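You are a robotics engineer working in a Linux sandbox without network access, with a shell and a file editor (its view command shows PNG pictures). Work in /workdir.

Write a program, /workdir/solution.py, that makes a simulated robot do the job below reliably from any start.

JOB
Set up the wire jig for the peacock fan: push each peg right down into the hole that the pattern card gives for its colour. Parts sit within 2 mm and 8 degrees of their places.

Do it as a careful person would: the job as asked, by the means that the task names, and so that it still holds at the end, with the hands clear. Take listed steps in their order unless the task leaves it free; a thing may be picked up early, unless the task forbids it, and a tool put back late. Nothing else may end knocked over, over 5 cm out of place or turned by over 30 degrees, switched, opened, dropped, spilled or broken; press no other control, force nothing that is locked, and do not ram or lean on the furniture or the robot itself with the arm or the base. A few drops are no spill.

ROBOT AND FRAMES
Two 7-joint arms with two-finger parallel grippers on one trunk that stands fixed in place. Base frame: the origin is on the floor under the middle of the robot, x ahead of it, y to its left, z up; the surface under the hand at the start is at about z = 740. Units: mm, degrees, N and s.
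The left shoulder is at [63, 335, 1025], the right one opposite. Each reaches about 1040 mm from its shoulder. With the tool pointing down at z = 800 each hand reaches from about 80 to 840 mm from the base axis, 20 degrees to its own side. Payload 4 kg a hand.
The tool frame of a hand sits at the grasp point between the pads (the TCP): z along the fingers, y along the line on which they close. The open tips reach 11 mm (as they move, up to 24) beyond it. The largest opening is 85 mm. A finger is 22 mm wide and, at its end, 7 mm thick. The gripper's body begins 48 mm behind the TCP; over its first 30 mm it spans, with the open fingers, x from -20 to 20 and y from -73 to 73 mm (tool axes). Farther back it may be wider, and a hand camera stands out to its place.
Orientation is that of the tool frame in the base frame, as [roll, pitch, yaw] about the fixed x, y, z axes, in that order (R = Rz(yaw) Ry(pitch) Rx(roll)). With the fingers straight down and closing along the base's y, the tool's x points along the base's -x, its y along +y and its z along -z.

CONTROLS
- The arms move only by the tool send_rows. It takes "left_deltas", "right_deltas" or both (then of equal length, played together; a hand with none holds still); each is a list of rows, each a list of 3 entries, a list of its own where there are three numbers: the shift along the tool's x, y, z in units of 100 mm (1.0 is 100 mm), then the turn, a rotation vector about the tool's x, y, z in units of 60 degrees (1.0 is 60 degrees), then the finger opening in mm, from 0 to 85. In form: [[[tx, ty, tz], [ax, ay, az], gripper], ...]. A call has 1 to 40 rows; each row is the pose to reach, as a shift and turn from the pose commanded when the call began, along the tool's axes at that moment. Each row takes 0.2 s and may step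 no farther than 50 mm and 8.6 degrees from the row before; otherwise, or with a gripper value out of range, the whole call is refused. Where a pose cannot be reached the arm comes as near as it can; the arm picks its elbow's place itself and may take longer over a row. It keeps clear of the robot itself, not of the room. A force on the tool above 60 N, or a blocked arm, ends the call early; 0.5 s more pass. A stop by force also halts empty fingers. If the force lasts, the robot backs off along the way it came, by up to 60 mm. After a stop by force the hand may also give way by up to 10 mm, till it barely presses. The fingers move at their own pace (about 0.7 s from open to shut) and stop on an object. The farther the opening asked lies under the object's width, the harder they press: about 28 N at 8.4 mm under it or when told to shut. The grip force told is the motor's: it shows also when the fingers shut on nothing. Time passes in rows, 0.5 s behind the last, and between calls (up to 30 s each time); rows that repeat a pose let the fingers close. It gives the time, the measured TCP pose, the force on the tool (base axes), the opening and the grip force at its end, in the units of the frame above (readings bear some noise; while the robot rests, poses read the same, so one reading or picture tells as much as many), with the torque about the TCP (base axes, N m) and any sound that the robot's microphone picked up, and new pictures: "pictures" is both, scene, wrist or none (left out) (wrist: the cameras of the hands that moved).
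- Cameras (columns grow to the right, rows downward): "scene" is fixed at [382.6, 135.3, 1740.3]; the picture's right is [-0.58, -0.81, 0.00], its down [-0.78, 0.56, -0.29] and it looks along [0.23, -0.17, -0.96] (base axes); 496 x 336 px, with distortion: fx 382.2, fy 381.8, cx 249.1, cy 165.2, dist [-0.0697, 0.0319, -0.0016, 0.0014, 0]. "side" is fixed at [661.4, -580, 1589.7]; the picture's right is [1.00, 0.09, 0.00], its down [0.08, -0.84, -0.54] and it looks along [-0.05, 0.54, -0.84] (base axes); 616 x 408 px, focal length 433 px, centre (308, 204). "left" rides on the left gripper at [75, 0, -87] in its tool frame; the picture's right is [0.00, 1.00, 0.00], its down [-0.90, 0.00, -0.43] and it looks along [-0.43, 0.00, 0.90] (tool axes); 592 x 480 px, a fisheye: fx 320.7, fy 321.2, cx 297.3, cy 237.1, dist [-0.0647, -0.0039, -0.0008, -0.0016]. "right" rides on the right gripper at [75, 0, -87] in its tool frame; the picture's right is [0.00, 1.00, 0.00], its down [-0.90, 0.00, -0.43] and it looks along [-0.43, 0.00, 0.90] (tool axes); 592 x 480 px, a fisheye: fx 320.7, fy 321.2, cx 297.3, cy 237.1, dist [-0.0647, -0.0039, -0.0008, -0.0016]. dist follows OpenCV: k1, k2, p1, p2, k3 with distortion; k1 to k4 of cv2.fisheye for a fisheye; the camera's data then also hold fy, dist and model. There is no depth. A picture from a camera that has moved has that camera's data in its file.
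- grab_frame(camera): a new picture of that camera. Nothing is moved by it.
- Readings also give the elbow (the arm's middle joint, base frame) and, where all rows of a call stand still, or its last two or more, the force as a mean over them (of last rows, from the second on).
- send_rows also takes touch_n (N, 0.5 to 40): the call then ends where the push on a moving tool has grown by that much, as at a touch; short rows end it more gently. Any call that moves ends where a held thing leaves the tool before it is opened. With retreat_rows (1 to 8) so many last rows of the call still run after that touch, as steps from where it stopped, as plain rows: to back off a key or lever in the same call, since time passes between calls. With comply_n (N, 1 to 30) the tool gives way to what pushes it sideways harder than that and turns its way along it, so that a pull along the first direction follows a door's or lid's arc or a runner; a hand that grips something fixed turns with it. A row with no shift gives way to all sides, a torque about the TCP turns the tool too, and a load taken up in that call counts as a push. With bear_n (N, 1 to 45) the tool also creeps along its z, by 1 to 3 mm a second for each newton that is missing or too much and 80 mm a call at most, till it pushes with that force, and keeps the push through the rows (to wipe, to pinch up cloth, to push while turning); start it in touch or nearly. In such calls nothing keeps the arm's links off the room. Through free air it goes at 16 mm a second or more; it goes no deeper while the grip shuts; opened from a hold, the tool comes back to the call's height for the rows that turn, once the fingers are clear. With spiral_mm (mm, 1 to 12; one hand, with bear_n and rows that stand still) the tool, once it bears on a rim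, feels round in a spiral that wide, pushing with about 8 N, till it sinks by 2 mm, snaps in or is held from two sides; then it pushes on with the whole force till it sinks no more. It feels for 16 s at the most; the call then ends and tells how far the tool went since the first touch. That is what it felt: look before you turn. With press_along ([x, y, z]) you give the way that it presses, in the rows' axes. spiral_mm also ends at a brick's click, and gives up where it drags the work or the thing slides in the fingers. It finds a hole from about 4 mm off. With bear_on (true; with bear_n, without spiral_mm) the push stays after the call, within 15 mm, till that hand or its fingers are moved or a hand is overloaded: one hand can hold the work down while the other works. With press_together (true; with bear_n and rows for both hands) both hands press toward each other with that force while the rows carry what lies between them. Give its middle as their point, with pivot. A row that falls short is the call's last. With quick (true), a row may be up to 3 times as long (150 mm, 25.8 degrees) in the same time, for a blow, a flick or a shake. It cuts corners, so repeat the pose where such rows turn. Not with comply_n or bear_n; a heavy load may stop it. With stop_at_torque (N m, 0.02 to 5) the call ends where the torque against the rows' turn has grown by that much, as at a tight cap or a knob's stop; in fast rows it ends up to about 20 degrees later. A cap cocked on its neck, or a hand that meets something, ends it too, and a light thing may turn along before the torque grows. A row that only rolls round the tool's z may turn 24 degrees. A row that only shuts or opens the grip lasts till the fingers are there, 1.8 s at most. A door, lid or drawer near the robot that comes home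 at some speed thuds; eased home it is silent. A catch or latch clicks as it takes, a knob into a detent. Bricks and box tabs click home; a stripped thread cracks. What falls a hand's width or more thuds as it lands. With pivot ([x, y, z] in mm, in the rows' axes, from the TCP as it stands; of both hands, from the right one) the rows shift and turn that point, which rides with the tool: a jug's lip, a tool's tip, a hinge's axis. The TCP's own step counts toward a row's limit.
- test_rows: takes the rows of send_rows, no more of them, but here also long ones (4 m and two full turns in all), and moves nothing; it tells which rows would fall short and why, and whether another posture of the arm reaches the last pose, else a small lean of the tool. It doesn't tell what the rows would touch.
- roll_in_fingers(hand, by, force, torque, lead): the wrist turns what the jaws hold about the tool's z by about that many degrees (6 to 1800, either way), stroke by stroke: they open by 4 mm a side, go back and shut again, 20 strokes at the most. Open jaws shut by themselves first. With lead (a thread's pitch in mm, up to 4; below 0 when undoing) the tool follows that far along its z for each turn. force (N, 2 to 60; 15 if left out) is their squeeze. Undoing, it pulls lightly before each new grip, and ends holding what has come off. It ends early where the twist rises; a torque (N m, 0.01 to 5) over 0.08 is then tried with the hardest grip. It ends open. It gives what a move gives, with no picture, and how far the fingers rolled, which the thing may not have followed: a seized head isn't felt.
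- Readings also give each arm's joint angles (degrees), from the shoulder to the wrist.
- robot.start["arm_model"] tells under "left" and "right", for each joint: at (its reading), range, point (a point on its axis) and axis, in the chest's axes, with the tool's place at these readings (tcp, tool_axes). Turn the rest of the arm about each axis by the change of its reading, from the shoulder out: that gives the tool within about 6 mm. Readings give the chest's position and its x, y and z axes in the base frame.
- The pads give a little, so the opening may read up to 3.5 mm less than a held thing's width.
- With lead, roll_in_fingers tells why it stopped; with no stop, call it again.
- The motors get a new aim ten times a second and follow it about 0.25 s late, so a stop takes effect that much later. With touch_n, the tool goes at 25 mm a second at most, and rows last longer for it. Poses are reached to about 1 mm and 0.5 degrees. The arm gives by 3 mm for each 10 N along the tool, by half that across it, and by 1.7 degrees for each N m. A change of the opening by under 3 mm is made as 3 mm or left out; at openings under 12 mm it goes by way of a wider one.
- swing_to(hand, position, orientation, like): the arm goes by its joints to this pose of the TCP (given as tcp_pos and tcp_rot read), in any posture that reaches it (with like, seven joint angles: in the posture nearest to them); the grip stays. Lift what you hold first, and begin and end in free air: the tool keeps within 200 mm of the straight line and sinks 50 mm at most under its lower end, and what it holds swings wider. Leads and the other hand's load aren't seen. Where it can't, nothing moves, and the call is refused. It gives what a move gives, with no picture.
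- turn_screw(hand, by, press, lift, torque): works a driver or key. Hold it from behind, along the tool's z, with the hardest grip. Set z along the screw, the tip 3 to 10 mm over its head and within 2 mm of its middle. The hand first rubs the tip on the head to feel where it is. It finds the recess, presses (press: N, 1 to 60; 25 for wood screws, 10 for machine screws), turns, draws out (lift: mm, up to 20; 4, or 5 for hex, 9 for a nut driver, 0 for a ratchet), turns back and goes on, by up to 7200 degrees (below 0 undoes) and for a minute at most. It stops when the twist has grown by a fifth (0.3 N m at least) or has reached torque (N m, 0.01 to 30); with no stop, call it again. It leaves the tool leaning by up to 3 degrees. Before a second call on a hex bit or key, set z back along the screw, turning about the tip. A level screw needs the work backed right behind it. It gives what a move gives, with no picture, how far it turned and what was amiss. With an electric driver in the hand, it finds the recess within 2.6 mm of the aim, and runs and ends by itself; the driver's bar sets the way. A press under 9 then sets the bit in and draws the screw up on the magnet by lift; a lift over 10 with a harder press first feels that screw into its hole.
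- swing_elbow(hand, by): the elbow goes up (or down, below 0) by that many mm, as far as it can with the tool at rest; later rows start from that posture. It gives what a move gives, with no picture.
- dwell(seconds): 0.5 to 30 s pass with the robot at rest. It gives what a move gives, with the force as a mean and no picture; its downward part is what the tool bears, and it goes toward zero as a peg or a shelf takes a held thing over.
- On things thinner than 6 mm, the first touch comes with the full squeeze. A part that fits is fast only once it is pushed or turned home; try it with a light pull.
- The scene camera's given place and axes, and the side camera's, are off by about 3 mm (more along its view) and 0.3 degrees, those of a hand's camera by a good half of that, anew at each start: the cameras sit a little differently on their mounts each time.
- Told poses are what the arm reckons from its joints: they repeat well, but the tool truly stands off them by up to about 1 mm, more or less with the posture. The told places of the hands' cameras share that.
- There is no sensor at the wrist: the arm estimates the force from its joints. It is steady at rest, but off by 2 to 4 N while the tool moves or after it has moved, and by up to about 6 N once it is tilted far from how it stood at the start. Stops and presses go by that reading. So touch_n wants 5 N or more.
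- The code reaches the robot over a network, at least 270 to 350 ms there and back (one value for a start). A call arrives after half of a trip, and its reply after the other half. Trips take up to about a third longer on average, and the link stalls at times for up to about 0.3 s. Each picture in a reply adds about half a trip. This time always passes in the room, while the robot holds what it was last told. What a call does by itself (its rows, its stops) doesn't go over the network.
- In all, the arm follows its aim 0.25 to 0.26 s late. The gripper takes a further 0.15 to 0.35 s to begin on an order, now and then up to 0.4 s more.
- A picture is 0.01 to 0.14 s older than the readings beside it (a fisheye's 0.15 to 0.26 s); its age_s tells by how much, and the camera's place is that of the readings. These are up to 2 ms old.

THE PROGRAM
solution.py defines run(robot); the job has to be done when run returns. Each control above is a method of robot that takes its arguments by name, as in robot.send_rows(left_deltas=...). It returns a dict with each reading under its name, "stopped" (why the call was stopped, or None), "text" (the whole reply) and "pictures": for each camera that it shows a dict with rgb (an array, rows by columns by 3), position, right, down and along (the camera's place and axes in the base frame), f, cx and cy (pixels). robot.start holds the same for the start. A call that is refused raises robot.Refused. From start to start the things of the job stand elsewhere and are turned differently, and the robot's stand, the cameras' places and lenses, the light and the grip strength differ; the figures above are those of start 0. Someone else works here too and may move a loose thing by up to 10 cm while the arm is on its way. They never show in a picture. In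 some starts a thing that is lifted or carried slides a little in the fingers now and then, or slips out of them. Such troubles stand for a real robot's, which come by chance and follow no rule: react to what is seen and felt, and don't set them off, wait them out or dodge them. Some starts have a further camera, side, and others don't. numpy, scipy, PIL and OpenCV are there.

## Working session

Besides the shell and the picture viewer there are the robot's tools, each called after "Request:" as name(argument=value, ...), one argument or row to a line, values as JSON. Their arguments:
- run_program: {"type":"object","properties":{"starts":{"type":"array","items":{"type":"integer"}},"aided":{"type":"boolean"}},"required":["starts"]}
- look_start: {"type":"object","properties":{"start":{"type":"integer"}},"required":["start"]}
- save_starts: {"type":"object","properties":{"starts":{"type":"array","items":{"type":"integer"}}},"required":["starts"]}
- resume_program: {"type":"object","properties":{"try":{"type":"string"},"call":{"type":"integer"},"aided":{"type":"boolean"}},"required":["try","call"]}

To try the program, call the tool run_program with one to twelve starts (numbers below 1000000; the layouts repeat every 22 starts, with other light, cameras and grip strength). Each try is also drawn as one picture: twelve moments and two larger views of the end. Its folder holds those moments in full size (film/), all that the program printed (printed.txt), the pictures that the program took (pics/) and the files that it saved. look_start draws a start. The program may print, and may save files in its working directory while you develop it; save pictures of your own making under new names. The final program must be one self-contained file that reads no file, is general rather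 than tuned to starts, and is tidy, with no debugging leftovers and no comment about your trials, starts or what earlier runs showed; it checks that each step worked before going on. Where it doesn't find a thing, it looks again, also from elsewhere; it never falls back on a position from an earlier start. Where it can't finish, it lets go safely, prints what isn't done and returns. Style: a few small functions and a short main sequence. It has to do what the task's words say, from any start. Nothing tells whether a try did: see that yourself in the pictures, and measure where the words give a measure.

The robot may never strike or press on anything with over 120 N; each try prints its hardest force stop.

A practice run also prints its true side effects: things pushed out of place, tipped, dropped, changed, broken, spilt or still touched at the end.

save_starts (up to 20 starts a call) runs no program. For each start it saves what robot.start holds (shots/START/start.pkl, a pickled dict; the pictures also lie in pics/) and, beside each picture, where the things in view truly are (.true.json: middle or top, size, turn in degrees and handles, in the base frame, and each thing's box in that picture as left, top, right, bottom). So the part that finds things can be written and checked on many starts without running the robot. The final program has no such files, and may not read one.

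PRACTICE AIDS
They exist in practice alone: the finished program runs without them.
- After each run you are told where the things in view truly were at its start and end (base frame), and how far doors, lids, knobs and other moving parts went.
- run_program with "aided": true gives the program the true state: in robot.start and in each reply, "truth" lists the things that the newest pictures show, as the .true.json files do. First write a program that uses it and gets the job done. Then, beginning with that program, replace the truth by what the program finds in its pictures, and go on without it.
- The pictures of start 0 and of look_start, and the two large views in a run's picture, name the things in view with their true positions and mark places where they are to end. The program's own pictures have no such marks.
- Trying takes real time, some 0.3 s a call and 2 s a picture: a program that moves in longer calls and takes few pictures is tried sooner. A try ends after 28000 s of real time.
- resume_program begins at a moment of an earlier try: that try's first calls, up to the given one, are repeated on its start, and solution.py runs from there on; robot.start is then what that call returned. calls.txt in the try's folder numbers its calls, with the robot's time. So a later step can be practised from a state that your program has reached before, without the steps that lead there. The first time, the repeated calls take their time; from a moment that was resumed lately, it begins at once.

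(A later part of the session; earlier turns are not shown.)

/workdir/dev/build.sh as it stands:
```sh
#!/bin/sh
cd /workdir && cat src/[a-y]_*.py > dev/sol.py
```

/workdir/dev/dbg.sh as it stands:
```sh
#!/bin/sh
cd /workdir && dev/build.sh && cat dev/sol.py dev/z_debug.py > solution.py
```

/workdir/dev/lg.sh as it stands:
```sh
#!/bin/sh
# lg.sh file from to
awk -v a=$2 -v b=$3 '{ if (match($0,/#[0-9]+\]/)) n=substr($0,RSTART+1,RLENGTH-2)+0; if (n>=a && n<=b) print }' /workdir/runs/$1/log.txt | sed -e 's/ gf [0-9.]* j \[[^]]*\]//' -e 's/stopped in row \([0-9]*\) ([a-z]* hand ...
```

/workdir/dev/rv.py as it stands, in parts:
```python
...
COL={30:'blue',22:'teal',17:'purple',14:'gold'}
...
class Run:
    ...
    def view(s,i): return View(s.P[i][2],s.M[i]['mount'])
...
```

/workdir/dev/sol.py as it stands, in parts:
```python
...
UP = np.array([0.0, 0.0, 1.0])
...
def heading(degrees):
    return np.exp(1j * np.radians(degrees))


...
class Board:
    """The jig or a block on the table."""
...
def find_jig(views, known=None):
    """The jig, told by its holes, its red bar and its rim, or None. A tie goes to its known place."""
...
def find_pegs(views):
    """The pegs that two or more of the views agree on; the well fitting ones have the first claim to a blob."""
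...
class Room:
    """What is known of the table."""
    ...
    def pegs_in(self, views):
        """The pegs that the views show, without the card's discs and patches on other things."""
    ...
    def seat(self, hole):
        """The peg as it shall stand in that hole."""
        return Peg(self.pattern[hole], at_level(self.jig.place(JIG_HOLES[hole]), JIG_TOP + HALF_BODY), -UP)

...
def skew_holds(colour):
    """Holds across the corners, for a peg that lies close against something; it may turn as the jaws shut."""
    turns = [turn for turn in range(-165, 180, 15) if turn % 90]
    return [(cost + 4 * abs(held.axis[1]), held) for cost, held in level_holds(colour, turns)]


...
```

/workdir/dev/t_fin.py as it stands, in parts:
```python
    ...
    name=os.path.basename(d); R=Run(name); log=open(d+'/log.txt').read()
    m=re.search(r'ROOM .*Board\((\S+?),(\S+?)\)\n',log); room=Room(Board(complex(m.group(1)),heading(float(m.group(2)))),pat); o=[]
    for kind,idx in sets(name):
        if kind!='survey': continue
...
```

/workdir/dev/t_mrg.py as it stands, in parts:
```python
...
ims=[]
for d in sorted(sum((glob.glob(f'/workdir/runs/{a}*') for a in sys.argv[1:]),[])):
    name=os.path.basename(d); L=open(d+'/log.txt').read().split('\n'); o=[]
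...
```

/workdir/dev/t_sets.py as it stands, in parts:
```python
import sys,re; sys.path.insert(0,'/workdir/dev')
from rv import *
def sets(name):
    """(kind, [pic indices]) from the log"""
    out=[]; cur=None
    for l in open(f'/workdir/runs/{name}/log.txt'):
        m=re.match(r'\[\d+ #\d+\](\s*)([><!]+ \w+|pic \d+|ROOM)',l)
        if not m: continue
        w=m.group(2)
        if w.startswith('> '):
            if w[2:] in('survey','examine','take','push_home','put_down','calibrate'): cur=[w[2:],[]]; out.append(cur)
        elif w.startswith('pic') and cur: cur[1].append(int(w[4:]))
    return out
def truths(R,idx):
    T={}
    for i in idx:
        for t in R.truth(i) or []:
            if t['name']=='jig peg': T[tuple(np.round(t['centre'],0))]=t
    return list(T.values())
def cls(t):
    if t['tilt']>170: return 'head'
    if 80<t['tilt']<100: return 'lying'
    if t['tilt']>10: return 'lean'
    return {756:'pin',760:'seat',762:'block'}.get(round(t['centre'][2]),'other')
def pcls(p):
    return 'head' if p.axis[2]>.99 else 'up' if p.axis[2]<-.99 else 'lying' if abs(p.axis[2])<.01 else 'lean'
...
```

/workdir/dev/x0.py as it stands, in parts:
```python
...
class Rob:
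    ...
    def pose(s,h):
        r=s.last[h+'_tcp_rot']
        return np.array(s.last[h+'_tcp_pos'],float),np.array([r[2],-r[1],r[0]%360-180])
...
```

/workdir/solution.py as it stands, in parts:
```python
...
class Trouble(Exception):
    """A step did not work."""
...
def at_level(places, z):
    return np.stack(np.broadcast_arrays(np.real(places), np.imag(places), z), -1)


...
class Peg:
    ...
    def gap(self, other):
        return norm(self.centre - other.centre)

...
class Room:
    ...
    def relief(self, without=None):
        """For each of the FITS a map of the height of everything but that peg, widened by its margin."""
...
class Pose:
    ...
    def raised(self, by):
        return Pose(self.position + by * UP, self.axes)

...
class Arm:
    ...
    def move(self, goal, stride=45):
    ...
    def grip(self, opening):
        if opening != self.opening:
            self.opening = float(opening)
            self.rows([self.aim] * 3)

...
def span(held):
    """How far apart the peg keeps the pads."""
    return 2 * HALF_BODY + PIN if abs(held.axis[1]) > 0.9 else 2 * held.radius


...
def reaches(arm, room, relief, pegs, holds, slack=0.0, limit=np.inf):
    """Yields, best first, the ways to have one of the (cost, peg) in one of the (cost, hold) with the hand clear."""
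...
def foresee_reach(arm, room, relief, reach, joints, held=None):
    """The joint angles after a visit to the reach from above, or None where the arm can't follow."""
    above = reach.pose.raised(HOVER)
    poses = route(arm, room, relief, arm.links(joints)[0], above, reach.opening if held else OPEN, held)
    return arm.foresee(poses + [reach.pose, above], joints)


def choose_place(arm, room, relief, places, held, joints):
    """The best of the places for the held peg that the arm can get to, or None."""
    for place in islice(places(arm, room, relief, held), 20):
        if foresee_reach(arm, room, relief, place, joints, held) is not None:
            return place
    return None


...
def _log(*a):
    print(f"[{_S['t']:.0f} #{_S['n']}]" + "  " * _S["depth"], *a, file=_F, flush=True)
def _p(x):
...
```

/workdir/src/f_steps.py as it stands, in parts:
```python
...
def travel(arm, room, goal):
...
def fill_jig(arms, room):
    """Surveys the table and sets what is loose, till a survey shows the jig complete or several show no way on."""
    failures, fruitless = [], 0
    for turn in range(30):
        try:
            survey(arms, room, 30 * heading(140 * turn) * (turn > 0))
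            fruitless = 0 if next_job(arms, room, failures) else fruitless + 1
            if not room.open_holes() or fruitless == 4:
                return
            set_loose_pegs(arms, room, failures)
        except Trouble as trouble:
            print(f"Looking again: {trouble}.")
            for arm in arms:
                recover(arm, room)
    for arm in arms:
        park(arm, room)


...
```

```bash
cd /workdir && f() { dev/lg.sh $1 $2 $3 170 | grep -v "^\[[0-9]* #[0-9]*\] [lr] [0-9]\|find_\|choose_place\|recover\|TRUE [wp]\|TRUE [ts]" ; echo ....; }; f 013_start0 635 635 | grep -v TRUE; f 013_start0 615 634 | grep "TRUE\|DROP"; f 013_start11 870 870; f 013_start11 850 869 | grep "TRUE\|DROP"; f 013_start8 925 951 | grep -v "pic "; f 013_start8 1100 1130 | grep -v "pic "
```

```text
[1089 #635] ROOM Board((686.6-14.2j),-89.9) (Board((717.4+250.1j),102.0), Board((684.7-261.3j),89.4)) [3, 10, 16, 27, 29, 33, 46, 52] Board((855.2+48.9j),-89.2)
[1089 #635] gold[664.7, -142.9, 752.5]ax[0.6, -0.8, -0.0]
[1089 #635] blue[690.4, 4.9, 769.0]ax[-0.91, -0.42, -0.0]
[1089 #635] purple[630.2, -13.0, 762.5]ax[0.31, -0.95, -0.0]
[1089 #635] teal[762.8, -152.7, 751.0]ax[0.05, -1.0, -0.0]
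[1089 #635] teal[633.6, -393.2, 751.0]ax[-0.03, 1.0, 0.0]
[1089 #635] > examine left purple[630.2, -13.0, 762.5]ax[0.31, -0.95, -0.0]
....
[1063 #619] TRUE jig peg 17.0 [630.0, -17.0, 763.0] yaw -161.0 tilt 90
[1559 #870] ROOM Board((619.5+22.9j),-153.1) (Board((650.8+300.2j),94.2), Board((637.2-214.9j),89.9)) [3, 5, 10, 22, 27, 29, 33, 39, 41, 46, 52, 58] Board((798+37.8j),-90
[1559 #870] purple[693.3, -339.1, 748.5]ax[0.14, 0.99, 0.0]
[1559 #870] > examine right purple[693.3, -339.1, 748.5]ax[0.14, 0.99, 0.0]
....
[1533 #854] TRUE jig peg 14.0 [578.0, 4.0, 760.0] yaw -76.0 tilt 0
[1533 #854] TRUE jig peg 22.0 [565.0, -12.0, 765.0] yaw -123.0 tilt 91
[1745 #925] < examine purple[756.5, 28.8, 775.0]UPR
[1745 #925] < choose_grasp (Reach([757.0, 29.1, 795.1]@30/25/0 op29 held purple[-9.0, 0.0, 18.0]ax[-0.42, 0.0, 0.91] peg purple[756.5, 28.8, 775.0]UPR), seats)
[1745 #925] > take right purple[756.5, 28.8, 775.0]UPR Reach([757.0, 29.1, 795.1]@30/25/0 op29 held purple[-9.0, 0.0, 18.0]ax[-0.42, 0.0, 0.91] peg purple[756.5, 28.8, 77
[1761 #933] > push_home right 
[1763 #935] HELD purple true-est tool [2.4, -1.0, 1.0] base [1.7, 2.2, -0.4] tilt 10 est 10
[1763 #935] TRUE jig peg 17.0 [660.0, 27.0, 816.0] yaw -85.0 tilt 10
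[1780 #942] > let_go right 29.0
[1788 #947] TRUE jig peg 17.0 [767.0, 42.0, 760.0] yaw -87.0 tilt 0
[1788 #947] > examine right teal[669.6, -27.1, 765.0]ax[-0.41, 0.91, 0.0]
[1792 #951] !! examine Trouble('the teal peg is not where it was seen')
[1792 #951] > survey (left, right) (-30+2.5717582782094416e-14j)
....
[2074 #1102] > let_go left 34.0
[2082 #1107] TRUE jig peg 22.0 [633.0, 31.0, 760.0] yaw 32.0 tilt 0
[2082 #1107] > survey (left, right) (-5.2094453300079255+29.544232590366242j)
[2116 #1126] ROOM Board((698.5+49j),104.1) (Board((695.9+288.6j),85.8), Board((682.9-214.8j),90.0)) [3, 5, 10, 16, 22, 27, 29, 33, 35, 39, 41, 52] Board((847.3+92.4j),-88
[2116 #1126] teal[670.4, -26.8, 765.0]ax[-0.37, 0.93, 0.0]
[2116 #1126] teal[632.1, 31.2, 765.0]ax[0.34, -0.94, -0.0]
[2116 #1126] > examine right teal[632.1, 31.2, 765.0]ax[0.34, -0.94, -0.0]
[2123 #1130] !! examine Trouble('the teal peg is not where it was seen')
[2123 #1130] > survey (left, right) (-14.999999999999968-25.980762113533178j)
....
```

```bash
cd /workdir && cat > dev/t_mrg2.py <<'EOF'
import sys,glob,os; sys.path.insert(0,'/workdir/dev')
from t_sets import *
pat={22:'blue',**{h:'gold' for h in (29,39,41,33)},**{h:'teal' for h in (27,46,58,52,35)},**{h:'purple' for h in (10,3,5,16)}}
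ims=[]
for d in sorted(sum((glob.glob(f'/workdir/runs/{a}*') for a in sys.argv[1:]),[])):
    name=os.path.basename(d); R=Run(name); log=open(d+'/log.txt').read()
    m=re.search(r'ROOM .*Board\((\S+?),(\S+?)\)\n',log); room=Room(Board(complex(m.group(1)),heading(float(m.group(2)))),pat)
    for kind,idx in sets(name):
        if kind not in('survey','examine') or len(idx)<2: continue
        T=truths(R,idx)
        if kind=='survey': room.jig=find_jig([R.view(i) for i in idx],room.jig) or room.jig
        S=[t for t in T if cls(t)=='seat']
        near=[t for t in T if cls(t)!='seat' and any(s['size'][0]==t['size'][0] and norm(np.subtract(s['centre'],t['centre']))<t['size'][0]+14 for s in S)]
        if not near: continue
        V=[R.view(i) for i in idx]
        room.filled={h for h in pat if any(norm(room.seat(h).centre-5*UP-s['centre'])<6 for s in S)}
        P1=find_pegs(V); P2=room.pegs_in(V)
        for t in near:
            f=lambda P:[(np.round(p.centre+5*p.axis-t['centre'],1).tolist(),pcls(p)) for p in P if p.colour==COL[t['size'][0]] and norm(p.centre+5*p.axis-t['centre'])<14]
            print(name,kind,idx[0],COL[t['size'][0]],t['centre'],cls(t),f(P1),f(P2),flush=True)
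EOF
timeout 560 python3 dev/t_mrg2.py 013; cat tmp/m1.txt
```

```text
013_start0 survey 164 purple [630.0, -17.0, 763.0] lying [] [([1.8, -0.7, 2.5], 'lying')]
013_start0 examine 172 purple [630.0, -17.0, 763.0] lying [] [([0.2, -0.6, 0.7], 'lying')]
013_start2 survey 131 teal [660.0, -51.0, 765.0] lying [([-1.1, -0.1, 1.2], 'lying')] [([-1.1, -0.1, 1.2], 'lying')]
013_start2 examine 139 teal [660.0, -51.0, 765.0] lying [([0.5, 0.7, 1.9], 'lying')] [([0.5, 0.7, 1.9], 'lying')]
013_start8 survey 234 teal [633.0, 72.0, 765.0] lying [] [([1.0, 11.0, 1.3], 'lying')]
013_start8 examine 242 teal [633.0, 72.0, 765.0] lying [] [([1.4, 1.2, 1.8], 'lying')]
24 1 gold (103-105j) [774. 172. 747.] [-0.2 -1.   0. ]
```

```bash
cd /workdir && for i in $(seq 1 60); do pgrep -f t_wall.py >/dev/null || break; sleep 5; done; cat tmp/m1.txt; cat > dev/z_stress.py <<'EOF'

# ================= stress harness
_push_home = push_home
_dropped = set()
_rng = np.random.default_rng(5)
def push_home(arm, room):
    k = len(room.filled)
    if k < 4 or k in _dropped: return _push_home(arm, room)
    _dropped.add(k)
    rng = np.random.default_rng(int(abs(room.jig.centre) * 100) + k + 77)
    seat = choose_place(arm, room, room.relief(), seats, arm.held, arm.joints)
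    if not seat: return _push_home(arm, room)
    where = room.jig.centre + complex(rng.uniform(-80, 50), arm.side * rng.uniform(90, 170))
    goal = Pose(at_level(where, seat.pose.position[2] + 55), seat.pose.axes)
    travel(arm, room, goal.raised(15)); arm.move(goal)
    _log("DROP", k, arm.held.colour)
    opening = span(arm.held) + 14; arm.held = None; arm.grip(opening)
    raise Trouble(f"D{k}")
_choose_grasp = choose_grasp
_forced = []
def choose_grasp(arm, room, peg):
    if abs(peg.axis[2]) < .01 and peg.centre[0] > 545 and all(peg.gap(p) > 30 for p in _forced):
        _forced.append(peg); relief = room.relief(without=peg)
        y = np.sin(np.radians(_rng.choice([15, 30, 45, 60, 75])))
        holds = [h for h in skew_holds(peg.colour) if abs(abs(h[1].axis[1]) - y) < .01]
        for grasp in islice(reaches(arm, room, relief, [(0, peg)], holds), 30):
            joints = foresee_reach(arm, room, relief, grasp, arm.joints)
            if joints is not None and choose_place(arm, room, relief, rests, grasp.held, joints):
                _log("FORCED", _p(grasp)); return grasp, rests
    return _choose_grasp(arm, room, peg)
EOF
sed -i 's/for turn in range(30):/for turn in range(30):/' src/f_steps.py; dev/dbg.sh && cat dev/z_stress.py >> solution.py && python3 -c "import ast;ast.parse(open('/workdir/solution.py').read())"
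```

```text
24 1 gold (103-105j) [774. 172. 747.] [-0.2 -1.   0. ]
122 0 gold (15+108j) [793. -30. 747.] [-0.6  0.8  0. ]
wall {'skew': 30, 'side': 142, 'ends': 26, 'none': 2} cpu max 3.3
```

Request:
run_program(
  starts=[0,1,5,9],
  aided=true,
)

```text
start 0: the program ran to its end; ended at 2131 s after 1230 calls; force stops 0; side effects: none; picture: runs/014_start0/film.png
truly, at the start (base frame, mm): wire jig middle [685.0, -15.0, 747.0], turned -90.0 degrees; jig peg middle [717.0, 250.0, 762.0], turned 102.0 degrees; jig peg middle [595.0, 251.0, 756.0], turned -127.0 degrees; jig peg middle [731.0, 148.0, 756.0], turned -116.0 degrees; jig peg middle [683.0, -316.0, 762.0], turned 90.0 degrees; jig peg middle [628.0, -264.0, 762.0], turned 90.0 degrees; jig peg middle [616.0, 145.0, 756.0], turned 138.0 degrees; jig peg middle [760.0, 313.0, 762.0], turned 102.0 degrees; jig peg middle [762.0, -159.0, 751.0], turned -179.0 degrees; jig peg middle [683.0, -264.0, 762.0], turned 90.0 degrees; jig peg middle [632.0, -389.0, 751.0], turned -179.0 degrees; jig peg middle [771.0, 262.0, 762.0], turned 102.0 degrees; jig peg middle [706.0, 301.0, 762.0], turned 102.0 degrees; jig peg middle [629.0, -212.0, 762.0], turned 90.0 degrees; jig peg middle [743.0, -355.0, 756.0], turned 139.0 degrees; teal t-shirt middle [627.0, 531.0, 766.0], its own corners (two of the hem, then the upper outer ends) [[604.0, 586.0, 746.0], [650.0, 560.0, 742.0], [593.0, 521.0, 741.0], [773.0, 532.0, 747.0]], the middle of its top edge [665.0, 491.0, 742.0], 20% lying open
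truly, at the end (base frame, mm): wire jig middle [685.0, -15.0, 747.0], turned -90.0 degrees; jig peg middle [663.0, -15.0, 760.0], turned -141.0 degrees; jig peg middle [685.0, 29.0, 760.0], turned -141.0 degrees; jig peg middle [707.0, 7.0, 760.0], turned -116.0 degrees; jig peg middle [707.0, -37.0, 760.0], turned 112.0 degrees; jig peg middle [685.0, -58.0, 760.0], turned 104.0 degrees; jig peg middle [685.0, 73.0, 760.0], turned 4.0 degrees; jig peg middle [729.0, 51.0, 760.0], turned 78.0 degrees; jig peg middle [751.0, -15.0, 760.0], turned -58.0 degrees; jig peg middle [729.0, -80.0, 760.0], turned 109.0 degrees; jig peg middle [685.0, -103.0, 760.0], turned -67.0 degrees; jig peg middle [619.0, 7.0, 760.0], turned -129.0 degrees; jig peg middle [641.0, 51.0, 760.0], turned 79.0 degrees; jig peg middle [641.0, -80.0, 760.0], turned 104.0 degrees; jig peg middle [619.0, -37.0, 760.0], turned 174.0 degrees; small basket middle [593.0, -540.0, 770.0], turned -90.0 degrees
Looking again: D4.
Looking again: D5.
Looking again: the peg slipped out.
Looking again: D6.
Looking again: the peg slipped out.
Looking again: D7.
Looking again: the peg slipped out.
Looking again: the blue peg is no longer where it was.
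Looking again: the peg slipped out.
Looking again: D8.
Looking again: D9.
Looking again: D10.
Looking again: D11.
Looking again: D12.
Looking again: D13.
Done: all 14 pegs are set.

start 1: the program ran to its end; ended at 2130 s after 1175 calls; force stops 0; side effects: none; picture: runs/014_start1/film.png
truly, at the start (base frame, mm): wire jig middle [643.0, -73.0, 747.0], turned -179.0 degrees; jig peg middle [633.0, 170.0, 762.0], turned 85.0 degrees; jig peg middle [574.0, 272.0, 756.0], turned -134.0 degrees; jig peg middle [747.0, 111.0, 747.0], turned 87.0 degrees; jig peg middle [618.0, -405.0, 756.0], turned -34.0 degrees; jig peg middle [580.0, -315.0, 762.0], turned 90.0 degrees; jig peg middle [574.0, 124.0, 762.0], turned 85.0 degrees; jig peg middle [711.0, 278.0, 751.0], turned 175.0 degrees; jig peg middle [705.0, -187.0, 751.0], turned 180.0 degrees; jig peg middle [635.0, -315.0, 762.0], turned 90.0 degrees; jig peg middle [525.0, -380.0, 751.0], turned -93.0 degrees; jig peg middle [688.0, 166.0, 762.0], turned 85.0 degrees; jig peg middle [644.0, 277.0, 756.0], turned -29.0 degrees; jig peg middle [544.0, -263.0, 756.0], turned 107.0 degrees; jig peg middle [690.0, -367.0, 762.0], turned 90.0 degrees; peg block middle [633.0, 170.0, 748.0], turned -95.0 degrees
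truly, at the end (base frame, mm): wire jig middle [643.0, -73.0, 747.0], turned -179.0 degrees; jig peg middle [643.0, -51.0, 760.0], turned 70.0 degrees; jig peg middle [687.0, -72.0, 760.0], turned -157.0 degrees; jig peg middle [599.0, -73.0, 760.0], turned 54.0 degrees; jig peg middle [622.0, -95.0, 760.0], turned -27.0 degrees; jig peg middle [666.0, -94.0, 760.0], turned 111.0 degrees; jig peg middle [731.0, -72.0, 760.0], turned 69.0 degrees; jig peg middle [710.0, -116.0, 760.0], turned 34.0 degrees; jig peg middle [555.0, -74.0, 760.0], turned 167.0 degrees; jig peg middle [578.0, -117.0, 760.0], turned 71.0 degrees; jig peg middle [644.0, -138.0, 760.0], turned -47.0 degrees; jig peg middle [709.0, -28.0, 760.0], turned 70.0 degrees; jig peg middle [664.0, -7.0, 760.0], turned -17.0 degrees; jig peg middle [620.0, -7.0, 760.0], turned 150.0 degrees; jig peg middle [576.0, -30.0, 760.0], turned 120.0 degrees; teal t-shirt middle [577.0, 481.0, 766.0], its own corners (two of the hem, then the upper outer ends) [[554.0, 536.0, 746.0], [601.0, 510.0, 742.0], [543.0, 471.0, 741.0], [723.0, 482.0, 747.0]], the middle of its top edge [615.0, 441.0, 742.0], 20% lying open
Looking again: D4.
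Looking again: D5.
Looking again: D6.
Looking again: D7.
Looking again: D8.
Looking again: D9.
Looking again: D10.
Looking again: the peg slipped out.
Looking again: D12.
Looking again: the peg slipped out.
Done: all 14 pegs are set.

start 5: the program ran to its end; ended at 1976 s after 1084 calls; force stops 0; side effects: none; picture: runs/014_start5/film.png
truly, at the start (base frame, mm): wire jig middle [685.0, -15.0, 747.0], turned -90.0 degrees; jig peg middle [685.0, 235.0, 762.0], turned 90.0 degrees; jig peg middle [593.0, 262.0, 756.0], turned -163.0 degrees; jig peg middle [740.0, 183.0, 762.0], turned 90.0 degrees; jig peg middle [714.0, -351.0, 762.0], turned 87.0 degrees; jig peg middle [662.0, -296.0, 762.0], turned 87.0 degrees; jig peg middle [618.0, 124.0, 756.0], turned 11.0 degrees; jig peg middle [825.0, 276.0, 751.0], turned -88.0 degrees; jig peg middle [768.0, -174.0, 756.0], turned -24.0 degrees; jig peg middle [717.0, -299.0, 762.0], turned 87.0 degrees; jig peg middle [659.0, -348.0, 762.0], turned 87.0 degrees; jig peg middle [740.0, 235.0, 762.0], turned 90.0 degrees; jig peg middle [685.0, 287.0, 762.0], turned 90.0 degrees; jig peg middle [666.0, -244.0, 762.0], turned 87.0 degrees; jig peg middle [769.0, -354.0, 762.0], turned 87.0 degrees; peg block middle [685.0, 235.0, 748.0], turned -90.0 degrees
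truly, at the end (base frame, mm): wire jig middle [685.0, -15.0, 747.0], turned -90.0 degrees; jig peg middle [663.0, -15.0, 760.0], turned 60.0 degrees; jig peg middle [685.0, 29.0, 760.0], turned -178.0 degrees; jig peg middle [707.0, 7.0, 760.0], turned 75.0 degrees; jig peg middle [707.0, -36.0, 760.0], turned 107.0 degrees; jig peg middle [685.0, -58.0, 760.0], turned 108.0 degrees; jig peg middle [685.0, 73.0, 760.0], turned -67.0 degrees; jig peg middle [729.0, 51.0, 760.0], turned -140.0 degrees; jig peg middle [751.0, -14.0, 760.0], turned 110.0 degrees; jig peg middle [729.0, -80.0, 760.0], turned -24.0 degrees; jig peg middle [685.0, -103.0, 760.0], turned 99.0 degrees; jig peg middle [619.0, 7.0, 760.0], turned 86.0 degrees; jig peg middle [641.0, 51.0, 760.0], turned 71.0 degrees; jig peg middle [641.0, -80.0, 760.0], turned 103.0 degrees; jig peg middle [619.0, -37.0, 760.0], turned 115.0 degrees; small basket middle [593.0, -540.0, 770.0], turned -90.0 degrees
Looking again: D4.
Looking again: D5.
Looking again: D6.
Looking again: the teal peg is not where it was seen.
Looking again: D7.
Looking again: D8.
Looking again: D9.
Looking again: D10.
Looking again: D11.
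Looking again: D12.
Looking again: D13.
Done: all 14 pegs are set.

start 9: the program ran to its end; ended at 2119 s after 1215 calls; force stops 0; side effects: none; picture: runs/014_start9/film.png
truly, at the start (base frame, mm): wire jig middle [685.0, -15.0, 747.0], turned -90.0 degrees; jig peg middle [691.0, 220.0, 762.0], turned 95.0 degrees; jig peg middle [627.0, 325.0, 756.0], turned 158.0 degrees; jig peg middle [750.0, 172.0, 762.0], turned 95.0 degrees; jig peg middle [691.0, -354.0, 756.0], turned 145.0 degrees; jig peg middle [630.0, -265.0, 762.0], turned 90.0 degrees; jig peg middle [640.0, 163.0, 762.0], turned 95.0 degrees; jig peg middle [741.0, 276.0, 762.0], turned 95.0 degrees; jig peg middle [805.0, -210.0, 751.0], turned 84.0 degrees; jig peg middle [685.0, -265.0, 762.0], turned 90.0 degrees; jig peg middle [592.0, -292.0, 756.0], turned 174.0 degrees; jig peg middle [746.0, 224.0, 762.0], turned 95.0 degrees; jig peg middle [686.0, 271.0, 762.0], turned 95.0 degrees; jig peg middle [578.0, -197.0, 748.0], turned -90.0 degrees; jig peg middle [783.0, -309.0, 748.0], turned 97.0 degrees; peg block middle [685.0, -265.0, 748.0], turned -90.0 degrees
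truly, at the end (base frame, mm): wire jig middle [685.0, -15.0, 747.0], turned -90.0 degrees; jig peg middle [663.0, -15.0, 760.0], turned -129.0 degrees; jig peg middle [685.0, 29.0, 760.0], turned 132.0 degrees; jig peg middle [707.0, 7.0, 760.0], turned 80.0 degrees; jig peg middle [707.0, -37.0, 760.0], turned 167.0 degrees; jig peg middle [685.0, -59.0, 760.0], turned 105.0 degrees; jig peg middle [685.0, 73.0, 760.0], turned 140.0 degrees; jig peg middle [729.0, 51.0, 760.0], turned 79.0 degrees; jig peg middle [751.0, -15.0, 760.0], turned -163.0 degrees; jig peg middle [729.0, -81.0, 760.0], turned 105.0 degrees; jig peg middle [685.0, -103.0, 760.0], turned 70.0 degrees; jig peg middle [619.0, 7.0, 760.0], turned 57.0 degrees; jig peg middle [641.0, 51.0, 760.0], turned 79.0 degrees; jig peg middle [641.0, -81.0, 760.0], turned 71.0 degrees; jig peg middle [619.0, -37.0, 760.0], turned -66.0 degrees; small basket middle [593.0, -540.0, 770.0], turned -90.0 degrees
Looking again: D4.
Looking again: D5.
Looking again: D6.
Looking again: D7.
Looking again: D8.
Looking again: D9.
Looking again: D10.
Looking again: D11.
Looking again: D12.
Looking again: D13.
Done: all 14 pegs are set.
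```

```bash
cd /workdir && dev/build.sh && cp dev/sol.py solution.py && wc solution.py && python3 -c "import ast;ast.parse(open('solution.py').read())" && sed -n 1,420p solution.py
```

```text
 1241  7141 58495 solution.py
"""Sets up the wire jig: reads the pattern card and pushes each peg into the hole for its colour.

Upright pegs go straight to the jig. Any other is first stood on its pin on a free part of the table:
it is taken with the hand leaning one way and put down with the hand leaning the other way, if need be
after being laid out for that. All places come from the pictures of the hands' cameras.
"""
from contextlib import suppress
from dataclasses import dataclass
from functools import lru_cache
from itertools import combinations, islice, product

import cv2
import numpy as np
from numpy.linalg import norm
from scipy.optimize import least_squares
from scipy.spatial import cKDTree
from scipy.spatial.transform import Rotation

# Sizes of the parts in mm. Places on a level are complex numbers, x + iy.
TABLE, JIG_TOP, BLOCK_TOP, CLUTTER_TOP = 740.0, 754.0, 756.0, 820.0
RADIUS = {"blue": 15.0, "teal": 11.0, "purple": 8.5, "gold": 7.0}
HALF_BODY, PIN, CHAMFER = 11.0, 10.0, 0.7
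GRID = np.array([complex(column - 4, row - 3) for row in range(7) for column in range(9)])
JIG_PITCH, JIG_HALF = 22.0, 116 + 94j
JIG_HOLES, JIG_BAR = JIG_PITCH * GRID, np.linspace(-100, 100, 21) - 86j
JIG_RIM = np.append(np.linspace(-108, 108, 10) + 88j, np.add.outer((-108, 108), np.linspace(-75j, 75j, 8)))
BLOCK_PITCH, BLOCK_HALF = 53.5, 80 + 82j
BLOCK_HOLES = np.array([complex(52 * i, 55 * j) for i in (-1, 0, 1) for j in (-1, 0, 1)])
CARD_DOTS, CARD_MIDDLE, CARD_HALF = 28.6 * GRID + 112j, 48 + 85j, 210 + 97j
CARD_BAR_LENGTH, CARD_BAR_Z, CARD_SLOPE = 284.0, 767.0, np.radians(60)

# The hand in its tool frame, and the room that it is given.
OPEN, TIP, WRIST = 85.0, 24.0, 309.5
CAMERA, SIGHT = np.array([75.0, 0, -87]), np.array([-0.3, 0, 0.954])
HOME_JOINTS, ARM_ROOM, HOVER = [0, 20, 0, 100, 0, 60, 0], 530, 55
PUSH = 20  # N, to press a peg right down
# From roomy to tight: spare opening, margin beside the hand, gap under it, cost.
FITS = ((12, 5, 2.0, 0), (10, 3, 1.5, 1), (7, 2, 1.5, 2.5), (6, 1, 1.0, 5))
SURVEY = ((340 + 370j, 5), (690 + 380j, 25), (690 + 100j, 25), (430 + 145j, 15))
UP = np.array([0.0, 0.0, 1.0])


class Trouble(Exception):
    """A step did not work."""


class OutOfReach(Trouble):
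    """The arm can't follow the way to a pose."""


def flat(points):
    return points[..., 0] + 1j * points[..., 1]


def at_level(places, z):
    return np.stack(np.broadcast_arrays(np.real(places), np.imag(places), z), -1)


def unit(vectors):
    return vectors / norm(vectors, axis=-1, keepdims=True)


def heading(degrees):
    return np.exp(1j * np.radians(degrees))


def wrapped(degrees):
    return (degrees + 180) % 360 - 180


def hole_name(hole):
    return f"{'ABCDEFG'[hole // 9]}{hole % 9 + 1}"


def frames(axes, up=UP):
    """Axes whose z lies along the given ones and whose y is level."""
    level = unit(np.cross(up + (1e-6, 0, 0), axes))
    return np.stack([np.cross(level, axes), level, axes], -1)


# ---------------------------------------------------------------- pictures

@dataclass
class Blob:
    """A patch of one colour: the ray to its middle and the planes that touch its outline."""
    colour: str
    view: "View"
    ray: np.ndarray
    normals: np.ndarray
    size: float

    @property
    def eye(self):
        return self.view.eye

    def shows(self, point, within=4.5):
        """Whether this may be a peg at the point, by its direction and its size."""
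        way, radius = point - self.eye, RADIUS[self.colour]
        size = self.size * (way @ self.ray)
        return norm(np.cross(way, self.ray)) < within and 0.75 * radius < size < np.hypot(radius, HALF_BODY) + 1.5


class View:
    """A picture of a hand's fisheye camera; mount is the error of the camera's told place."""

    def __init__(self, picture, mount):
        left, _, right = np.linalg.svd(np.array([picture[k] for k in ("right", "down", "along")]).T)
        self.told = np.array(picture["position"], float), left @ right
        self.focal = np.array([picture["f"], picture["fy"]])
        self.centre = np.array([picture["cx"], picture["cy"]])
        self.bend = np.append(picture["dist"][::-1], 1.0)
        self.rgb = cv2.GaussianBlur(picture["rgb"].astype(np.float32), (0, 0), 0.7)
        self.correct(mount)
        self.scores = colour_scores(self.rgb)
        self.dots = dark_dots(self.rgb)

    def correct(self, mount):
        eye, axes = self.told
        self.eye = eye + axes @ mount[:3]
        self.axes = axes @ Rotation.from_rotvec(mount[3:], degrees=True).as_matrix()

    def pixels(self, points):
        local = (points - self.eye) @ self.axes
        aside = norm(local[..., :2], axis=-1, keepdims=True) + 1e-9
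        angle = np.minimum(np.arctan2(aside, local[..., 2:]), 1.5)
        return local[..., :2] / aside * angle * np.polyval(self.bend, angle**2) * self.focal + self.centre

    def rays(self, pixels):
        offset = (pixels - self.centre) / self.focal
        angle = bent = norm(offset, axis=-1, keepdims=True) + 1e-9
        for _ in range(10):
            angle = bent / np.polyval(self.bend, np.minimum(angle, 1.5)**2)
        return np.concatenate([offset / bent * np.sin(angle), np.cos(angle)], -1) @ self.axes.T

    def on_level(self, pixels, z):
        rays = self.rays(pixels)
        return flat(self.eye + rays * (z - self.eye[2]) / np.minimum(rays[..., 2:], -0.05))

    def sample(self, image, points):
        """The image's values where the points show; 0 outside the picture."""
        where = self.pixels(points).astype(np.float32).reshape(-1, points.shape[-2], 2)
        values = cv2.remap(image.astype(np.float32), where, None, cv2.INTER_LINEAR)
        return values.reshape(points.shape[:-1] + image.shape[2:])

    def clear(self, pixels):
        """Whether the pixels are in the picture and not behind the open fingers."""
        offset = (pixels - self.centre) / self.focal
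        aside, down = abs(offset[..., 0]), offset[..., 1]
        inside = (pixels > 2).all(-1) & (pixels[..., 0] < self.rgb.shape[1] - 2) & (np.hypot(aside, down) < 0.95)
        return inside & ((down < 0.13) | (down < 0.55) & (aside < 0.29))

    def holes(self, z):
        """The pixels of those dark dots that have the size of a hole on the level z."""
        pixels, extent = self.dots
        reach = norm(at_level(self.on_level(pixels, z), z) - self.eye, axis=1)
        return pixels[(reach < 450) & ((extent - 1.5) * reach / self.focal[0] < 6.5)]

    def has_colour_on(self, peg):
        """Whether the picture has the colour of that upright peg where its top would be."""
        ring = peg.centre + at_level(peg.radius / 2 * heading(np.arange(0, 360, 45)), HALF_BODY)
        return (self.sample(self.scores[peg.colour], ring) > 0).all()

    def hide(self, pegs):
        """Blanks the pegs out, so that one of the same colour that touches them shows by itself."""
        for peg in pegs:
            rims = self.pixels(peg.parts(margin=1.5)[0]).round().astype(np.int32)
            cv2.fillConvexPoly(self.scores[peg.colour], cv2.convexHull(rims), -0.1)

    def blobs(self, colours=RADIUS):
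        found = []
        for colour in colours:
            score = self.scores[colour]
            count, labels, boxes, _ = cv2.connectedComponentsWithStats((score > 0).astype(np.uint8), connectivity=4)
            for label, (x, y, width, height, area) in enumerate(boxes[1:], 1):
                if area < 20 or not self.clear(np.array([(x, y), (x + width, y + height), (x, y + height)])).all():
                    continue
                window = np.s_[y - 2:y + height + 2, x - 2:x + width + 2]
                own = np.where(labels[window] == label, score[window], -np.abs(score[window]))
                inside = cv2.findNonZero((cv2.resize(own, None, fx=4, fy=4) > 0).astype(np.uint8))
                if inside is not None:
                    found.append(self.outline(colour, (cv2.convexHull(inside)[:, 0] + 0.5) / 4 + (x - 2.5, y - 2.5)))
        return found

    def outline(self, colour, hull):
        rays = self.rays(hull)
        middle = unit(rays.mean(0))
        turns = heading(np.arange(0, 360, 11.25))
        across = unit(np.cross(middle, self.axes[:, 0]))
        outward = np.outer(turns.real, across) + np.outer(turns.imag, np.cross(middle, across))
        reach = (outward @ rays.T / (rays @ middle)).max(1)
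        ray = unit(middle + 2 * reach @ outward / len(reach))
        return Blob(colour, self, ray, unit(outward - np.outer(reach, middle)), reach.mean())


def disc(radius):
    return cv2.getStructuringElement(cv2.MORPH_ELLIPSE, (2 * radius + 1, 2 * radius + 1))


def colour_scores(rgb):
    """For each colour an image that is positive where it shows; the wood gives the white balance."""
    logs = np.log(rgb + 6)
    red, yellow = logs[..., 0] - logs[..., 1], logs[..., 1] - logs[..., 2]
    wood = (red > 0.2) & (yellow > 0.3) & (rgb[..., 0] > 60)
    if wood.mean() > 0.05:
        red, yellow = red - np.median(red[wood]) + 0.33, yellow - np.median(yellow[wood]) + 0.5
    green, light = yellow - 1.5 * red, rgb.max(-1)

    def near(mask, radius):
        return cv2.dilate((mask & (light > 30)).astype(np.float32), disc(radius)) - 0.5

    def rising(image, least):
        return image - np.maximum(least, 0.35 * cv2.dilate(image, disc(2)))

    bar = (red > 0.5) & (yellow > 0.03) & (light > 100)
    limits = {
        "gold": [near((green > 0.18) & (yellow > 0.55) & (red > 0.1), 6), rising(np.minimum(green, 0.5), 0.125),
                 yellow - 0.4, red],
        "teal": [near((red < -0.3) & (yellow > -0.15), 6), rising(green, 0.17), 0.25 - red, 0.55 - yellow],
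        "blue": [near((yellow < -0.3) & (red < 0.1), 8), np.clip((100 - light) / 100, -0.1, 0.3) - yellow, 0.3 - red,
                 np.maximum(cv2.dilate(yellow, disc(8)) - 0.25, -0.15) - yellow],
        "purple": [near((yellow < -0.2) & (red > 0.3), 6), rising(-green, 0.25), -near(bar, 2)],
        "red": [red - 0.5, yellow, 0.33 - yellow],
        "wood": [red - 0.17, 0.6 - red, yellow - 0.3],
    }
    return {name: np.min(parts, axis=0) for name, parts in limits.items()}


def dark_dots(rgb):
    """Middles and extents, in pixels, of the dark spots on a light ground."""
    light = rgb.max(-1)
    ground = cv2.morphologyEx(light, cv2.MORPH_CLOSE, disc(9))
    depth = np.where(ground > 45, 0.7 - light / (ground + 1), 0)
    count, labels, boxes, _ = cv2.connectedComponentsWithStats((depth > 0).astype(np.uint8))
    rows, columns = np.nonzero(labels)
    weights = np.minimum(depth[rows, columns], 0.25)
    total, x, y = (np.bincount(labels[rows, columns], weights * v, count)[1:] for v in (1, columns, rows))
    keep = total > 0.1
    return np.stack([x / total, y / total], 1)[keep], boxes[1:, 2:4].max(1)[keep]


# ---------------------------------------------------------------- the boards

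@dataclass
class Board:
    """The jig or a block on the table."""
    centre: complex
    turn: complex

    def place(self, local):
        return self.centre + self.turn * local

    def local(self, places):
        return (places - self.centre) / self.turn

    def covers(self, places, half):
        local = self.local(places)
        return (abs(local.real) < half.real) & (abs(local.imag) < half.imag)

    def matches(self, other, within=8):
        return other is not None and abs(self.centre - other.centre) + 80 * abs(self.turn - other.turn) < within

    def pairs(self, places, holes, within):
        """Which of the places lie at a hole, and those holes."""
        gaps = abs(self.local(places)[:, None] - holes)
        near = gaps.min(1) < within
        return near, holes[gaps.argmin(1)[near]]

    def fitted(self, places, holes):
        board = self
        for within in (3.5, 2.5, 1.8):
            near, own = board.pairs(places, holes, within)
            if len(set(own)) > 2:
                turn = np.vdot(own - own.mean(), places[near])
                board = Board(places[near].mean() - turn / abs(turn) * own.mean(), turn / abs(turn))
        return board


def board_guesses(places, holes, pitch):
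    """The ways to lay a board's holes on many of the places, with the number of holes that are met."""
    steps = (places[:, None] - places).ravel()
    steps = steps[abs(abs(steps) - pitch) < 3][:1500]
    if len(steps) < 8:
        return []
    quarters = (steps / abs(steps))**4
    alike = abs(quarters[:, None] - quarters) < 0.3
    first = np.exp(1j * np.angle(quarters[alike[alike.sum(1).argmax()]].sum()) / 4)
    guesses = []
    for turn in first * 1j**np.arange(4):
        centres = (places[:, None] - turn * holes).ravel()
        points = at_level(centres, 0)
        votes = cKDTree(points).query_ball_point(points, 3, return_length=True)
        for _ in range(25):
            board = Board(centres[votes.argmax()], turn).fitted(places, holes)
            guesses.append((len(set(board.pairs(places, holes, 2.5)[1])), board))
            votes[abs(centres - centres[votes.argmax()]) < 10] = 0
    return guesses


def find_jig(views, known=None):
    """The jig, told by its holes, its red bar and its rim, or None. A tie goes to its known place."""
    places = np.concatenate([view.on_level(view.holes(JIG_TOP), JIG_TOP) for view in views])
    rated = []
    for met, board in board_guesses(places, JIG_HOLES, JIG_PITCH):
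        bar, rim = (at_level(board.place(line), JIG_TOP) for line in (JIG_BAR, JIG_RIM))
        red = np.any([view.sample(view.scores["red"], bar) > 0 for view in views], 0).sum()
        bare = np.any([view.sample(view.scores["wood"], rim) > 0 for view in views], 0).sum()
        rated.append((met + red - bare + 3 * board.matches(known), met, board))
    rated.sort(key=lambda entry: -entry[0])
    if not rated or rated[0][1] < 16:
        return None
    score, _, best = rated[0]
    rivals = [s for s, _, other in rated if not other.matches(best)]
    return best if score >= max(rivals, default=0) + 3 else None


def find_blocks(views, pegs, jig):
    """The blocks, told by their holes and the pegs that stand in them."""
    places = [view.on_level(view.holes(BLOCK_TOP), BLOCK_TOP) for view in views]
    places = np.concatenate(places + [[flat(peg.centre) for peg in pegs if peg.stands_on(BLOCK_TOP)]])
    places = places[~jig.covers(places, JIG_HALF + 15 + 15j)]
    blocks = []
    for side in (places[places.imag > jig.centre.imag], places[places.imag < jig.centre.imag]):
        met, board = max(board_guesses(side, BLOCK_HOLES, BLOCK_PITCH), key=lambda guess: guess[0], default=(0, None))
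        if met >= 7:
            blocks.append(board)
    return blocks


def mount_error(views, jig):
    """The error of a camera's told place and axes, from views of the jig with the hand rolled."""
    matches = []
    for view in views:
        pixels = view.holes(JIG_TOP)
        places = view.on_level(pixels, JIG_TOP)
        near, holes = jig.fitted(places, JIG_HOLES).pairs(places, JIG_HOLES, 2.5)
        matches.append((view, pixels[near], holes))

    def misfit(guess):
        mount, wobbles = guess[:6], guess[9:].reshape(-1, 6)
        board = Board(jig.centre + complex(*guess[6:8]), jig.turn * heading(guess[8]))
        errors = [mount / (2, 2, 3, 0.3, 0.3, 0.3), (wobbles / (0.3, 0.3, 0.3, 0.05, 0.05, 0.05)).ravel()]
        for (view, pixels, holes), wobble in zip(matches, wobbles):
            view.correct(mount + wobble)
            errors.append((view.pixels(at_level(board.place(holes), JIG_TOP)) - pixels).ravel() / 0.3)
        return np.concatenate(errors)

    return least_squares(misfit, np.zeros(9 + 6 * len(views)), loss="soft_l1").x[:6]


def on_card(card, local):
    """Points on the card's sloping face."""
    places = card.place(local.real + 1j * local.imag * np.cos(CARD_SLOPE))
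    return at_level(places, CARD_BAR_Z + local.imag * np.sin(CARD_SLOPE))


def read_pattern(view):
    """The card's place (at the middle of its red bar) and {hole: colour}, if every hole on it can be read."""
    count, labels = cv2.connectedComponents((view.scores["red"] > 0).astype(np.uint8))
    for label in range(1, count):
        places = view.on_level(np.argwhere(labels == label)[:, ::-1], CARD_BAR_Z)
        turn = np.exp(0.5j * np.angle(np.sum((places - places.mean())**2)))
        turn *= np.copysign(1, ((places.mean() - flat(view.eye)) / turn).imag)
        along = ((places - places.mean()) / turn).real
        if abs(np.ptp(along) - CARD_BAR_LENGTH) > 15:
            continue
        card, pattern = Board(places.mean() + turn * (along.min() + along.max()) / 2, turn), {}
        for colour, radius in RADIUS.items():
            rings = on_card(card, CARD_DOTS[:, None] + 0.6 * radius * heading(np.arange(0, 360, 30)))
            share = (view.sample(view.scores[colour], rings) > 0).mean(1)
            pattern.update((int(hole), colour) for hole in np.flatnonzero(share > 0.6))
        gaps = cKDTree(view.dots[0]).query(view.pixels(on_card(card, CARD_DOTS)))[0]
        if pattern and all(gap < 4 or hole in pattern for hole, gap in enumerate(gaps)):
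            return card, pattern
    return None


# ---------------------------------------------------------------- the pegs

@dataclass(eq=False)
class Peg:
    """centre is the middle of the body; axis points from there to the pin."""
    colour: str
    centre: np.ndarray
    axis: np.ndarray

    @property
    def radius(self):
        return RADIUS[self.colour]

    @property
    def upright(self):
        return self.axis[2] < -0.99

    def gap(self, other):
        return norm(self.centre - other.centre)

    def stands_on(self, z):
        return abs(self.axis[2]) > 0.99 and abs(self.centre[2] - HALF_BODY - z) < 7.5

    def parts(self, margin=0.0):
        """Points on the rims of the body and of the pin."""
        ring, half = at_level(heading(np.arange(0, 360, 30)), 0) @ frames(self.axis).T, HALF_BODY + margin
        return [self.centre + np.concatenate([radius * ring + end * self.axis for end in (-half, length)])
                for radius, length in ((self.radius + margin, half), (2, half + PIN))]


def fit_body(blobs, axes, z=None):
    """The cylinder along one of the axes that best touches the blobs' outlines: misfit, centre and axis."""
    normals = np.concatenate([blob.normals for blob in blobs])
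    along = np.abs(axes @ normals.T)
    across = np.sqrt(np.maximum(1 - along**2, 0))
    wanted = np.concatenate([blob.normals @ blob.eye for blob in blobs]) - (
        HALF_BODY * along + RADIUS[blobs[0].colour] * across - CHAMFER * along * across)
    model = np.column_stack([normals, np.ones(len(normals))])  # the last unknown is the outline's blur
    prior = np.array([1e-9, 1e-9, 1e-9 if z is None else 1e3, 4])
    trust = np.where(normals[:, 2] < -0.1, 0.3, 1)  # the lower rim lies in shade
    agreement = np.ones_like(wanted)
    for _ in range(6):
        weights = trust * agreement
        system = np.einsum("an,ni,nj->aij", weights, model, model, optimize=True) + np.diag(prior)
```

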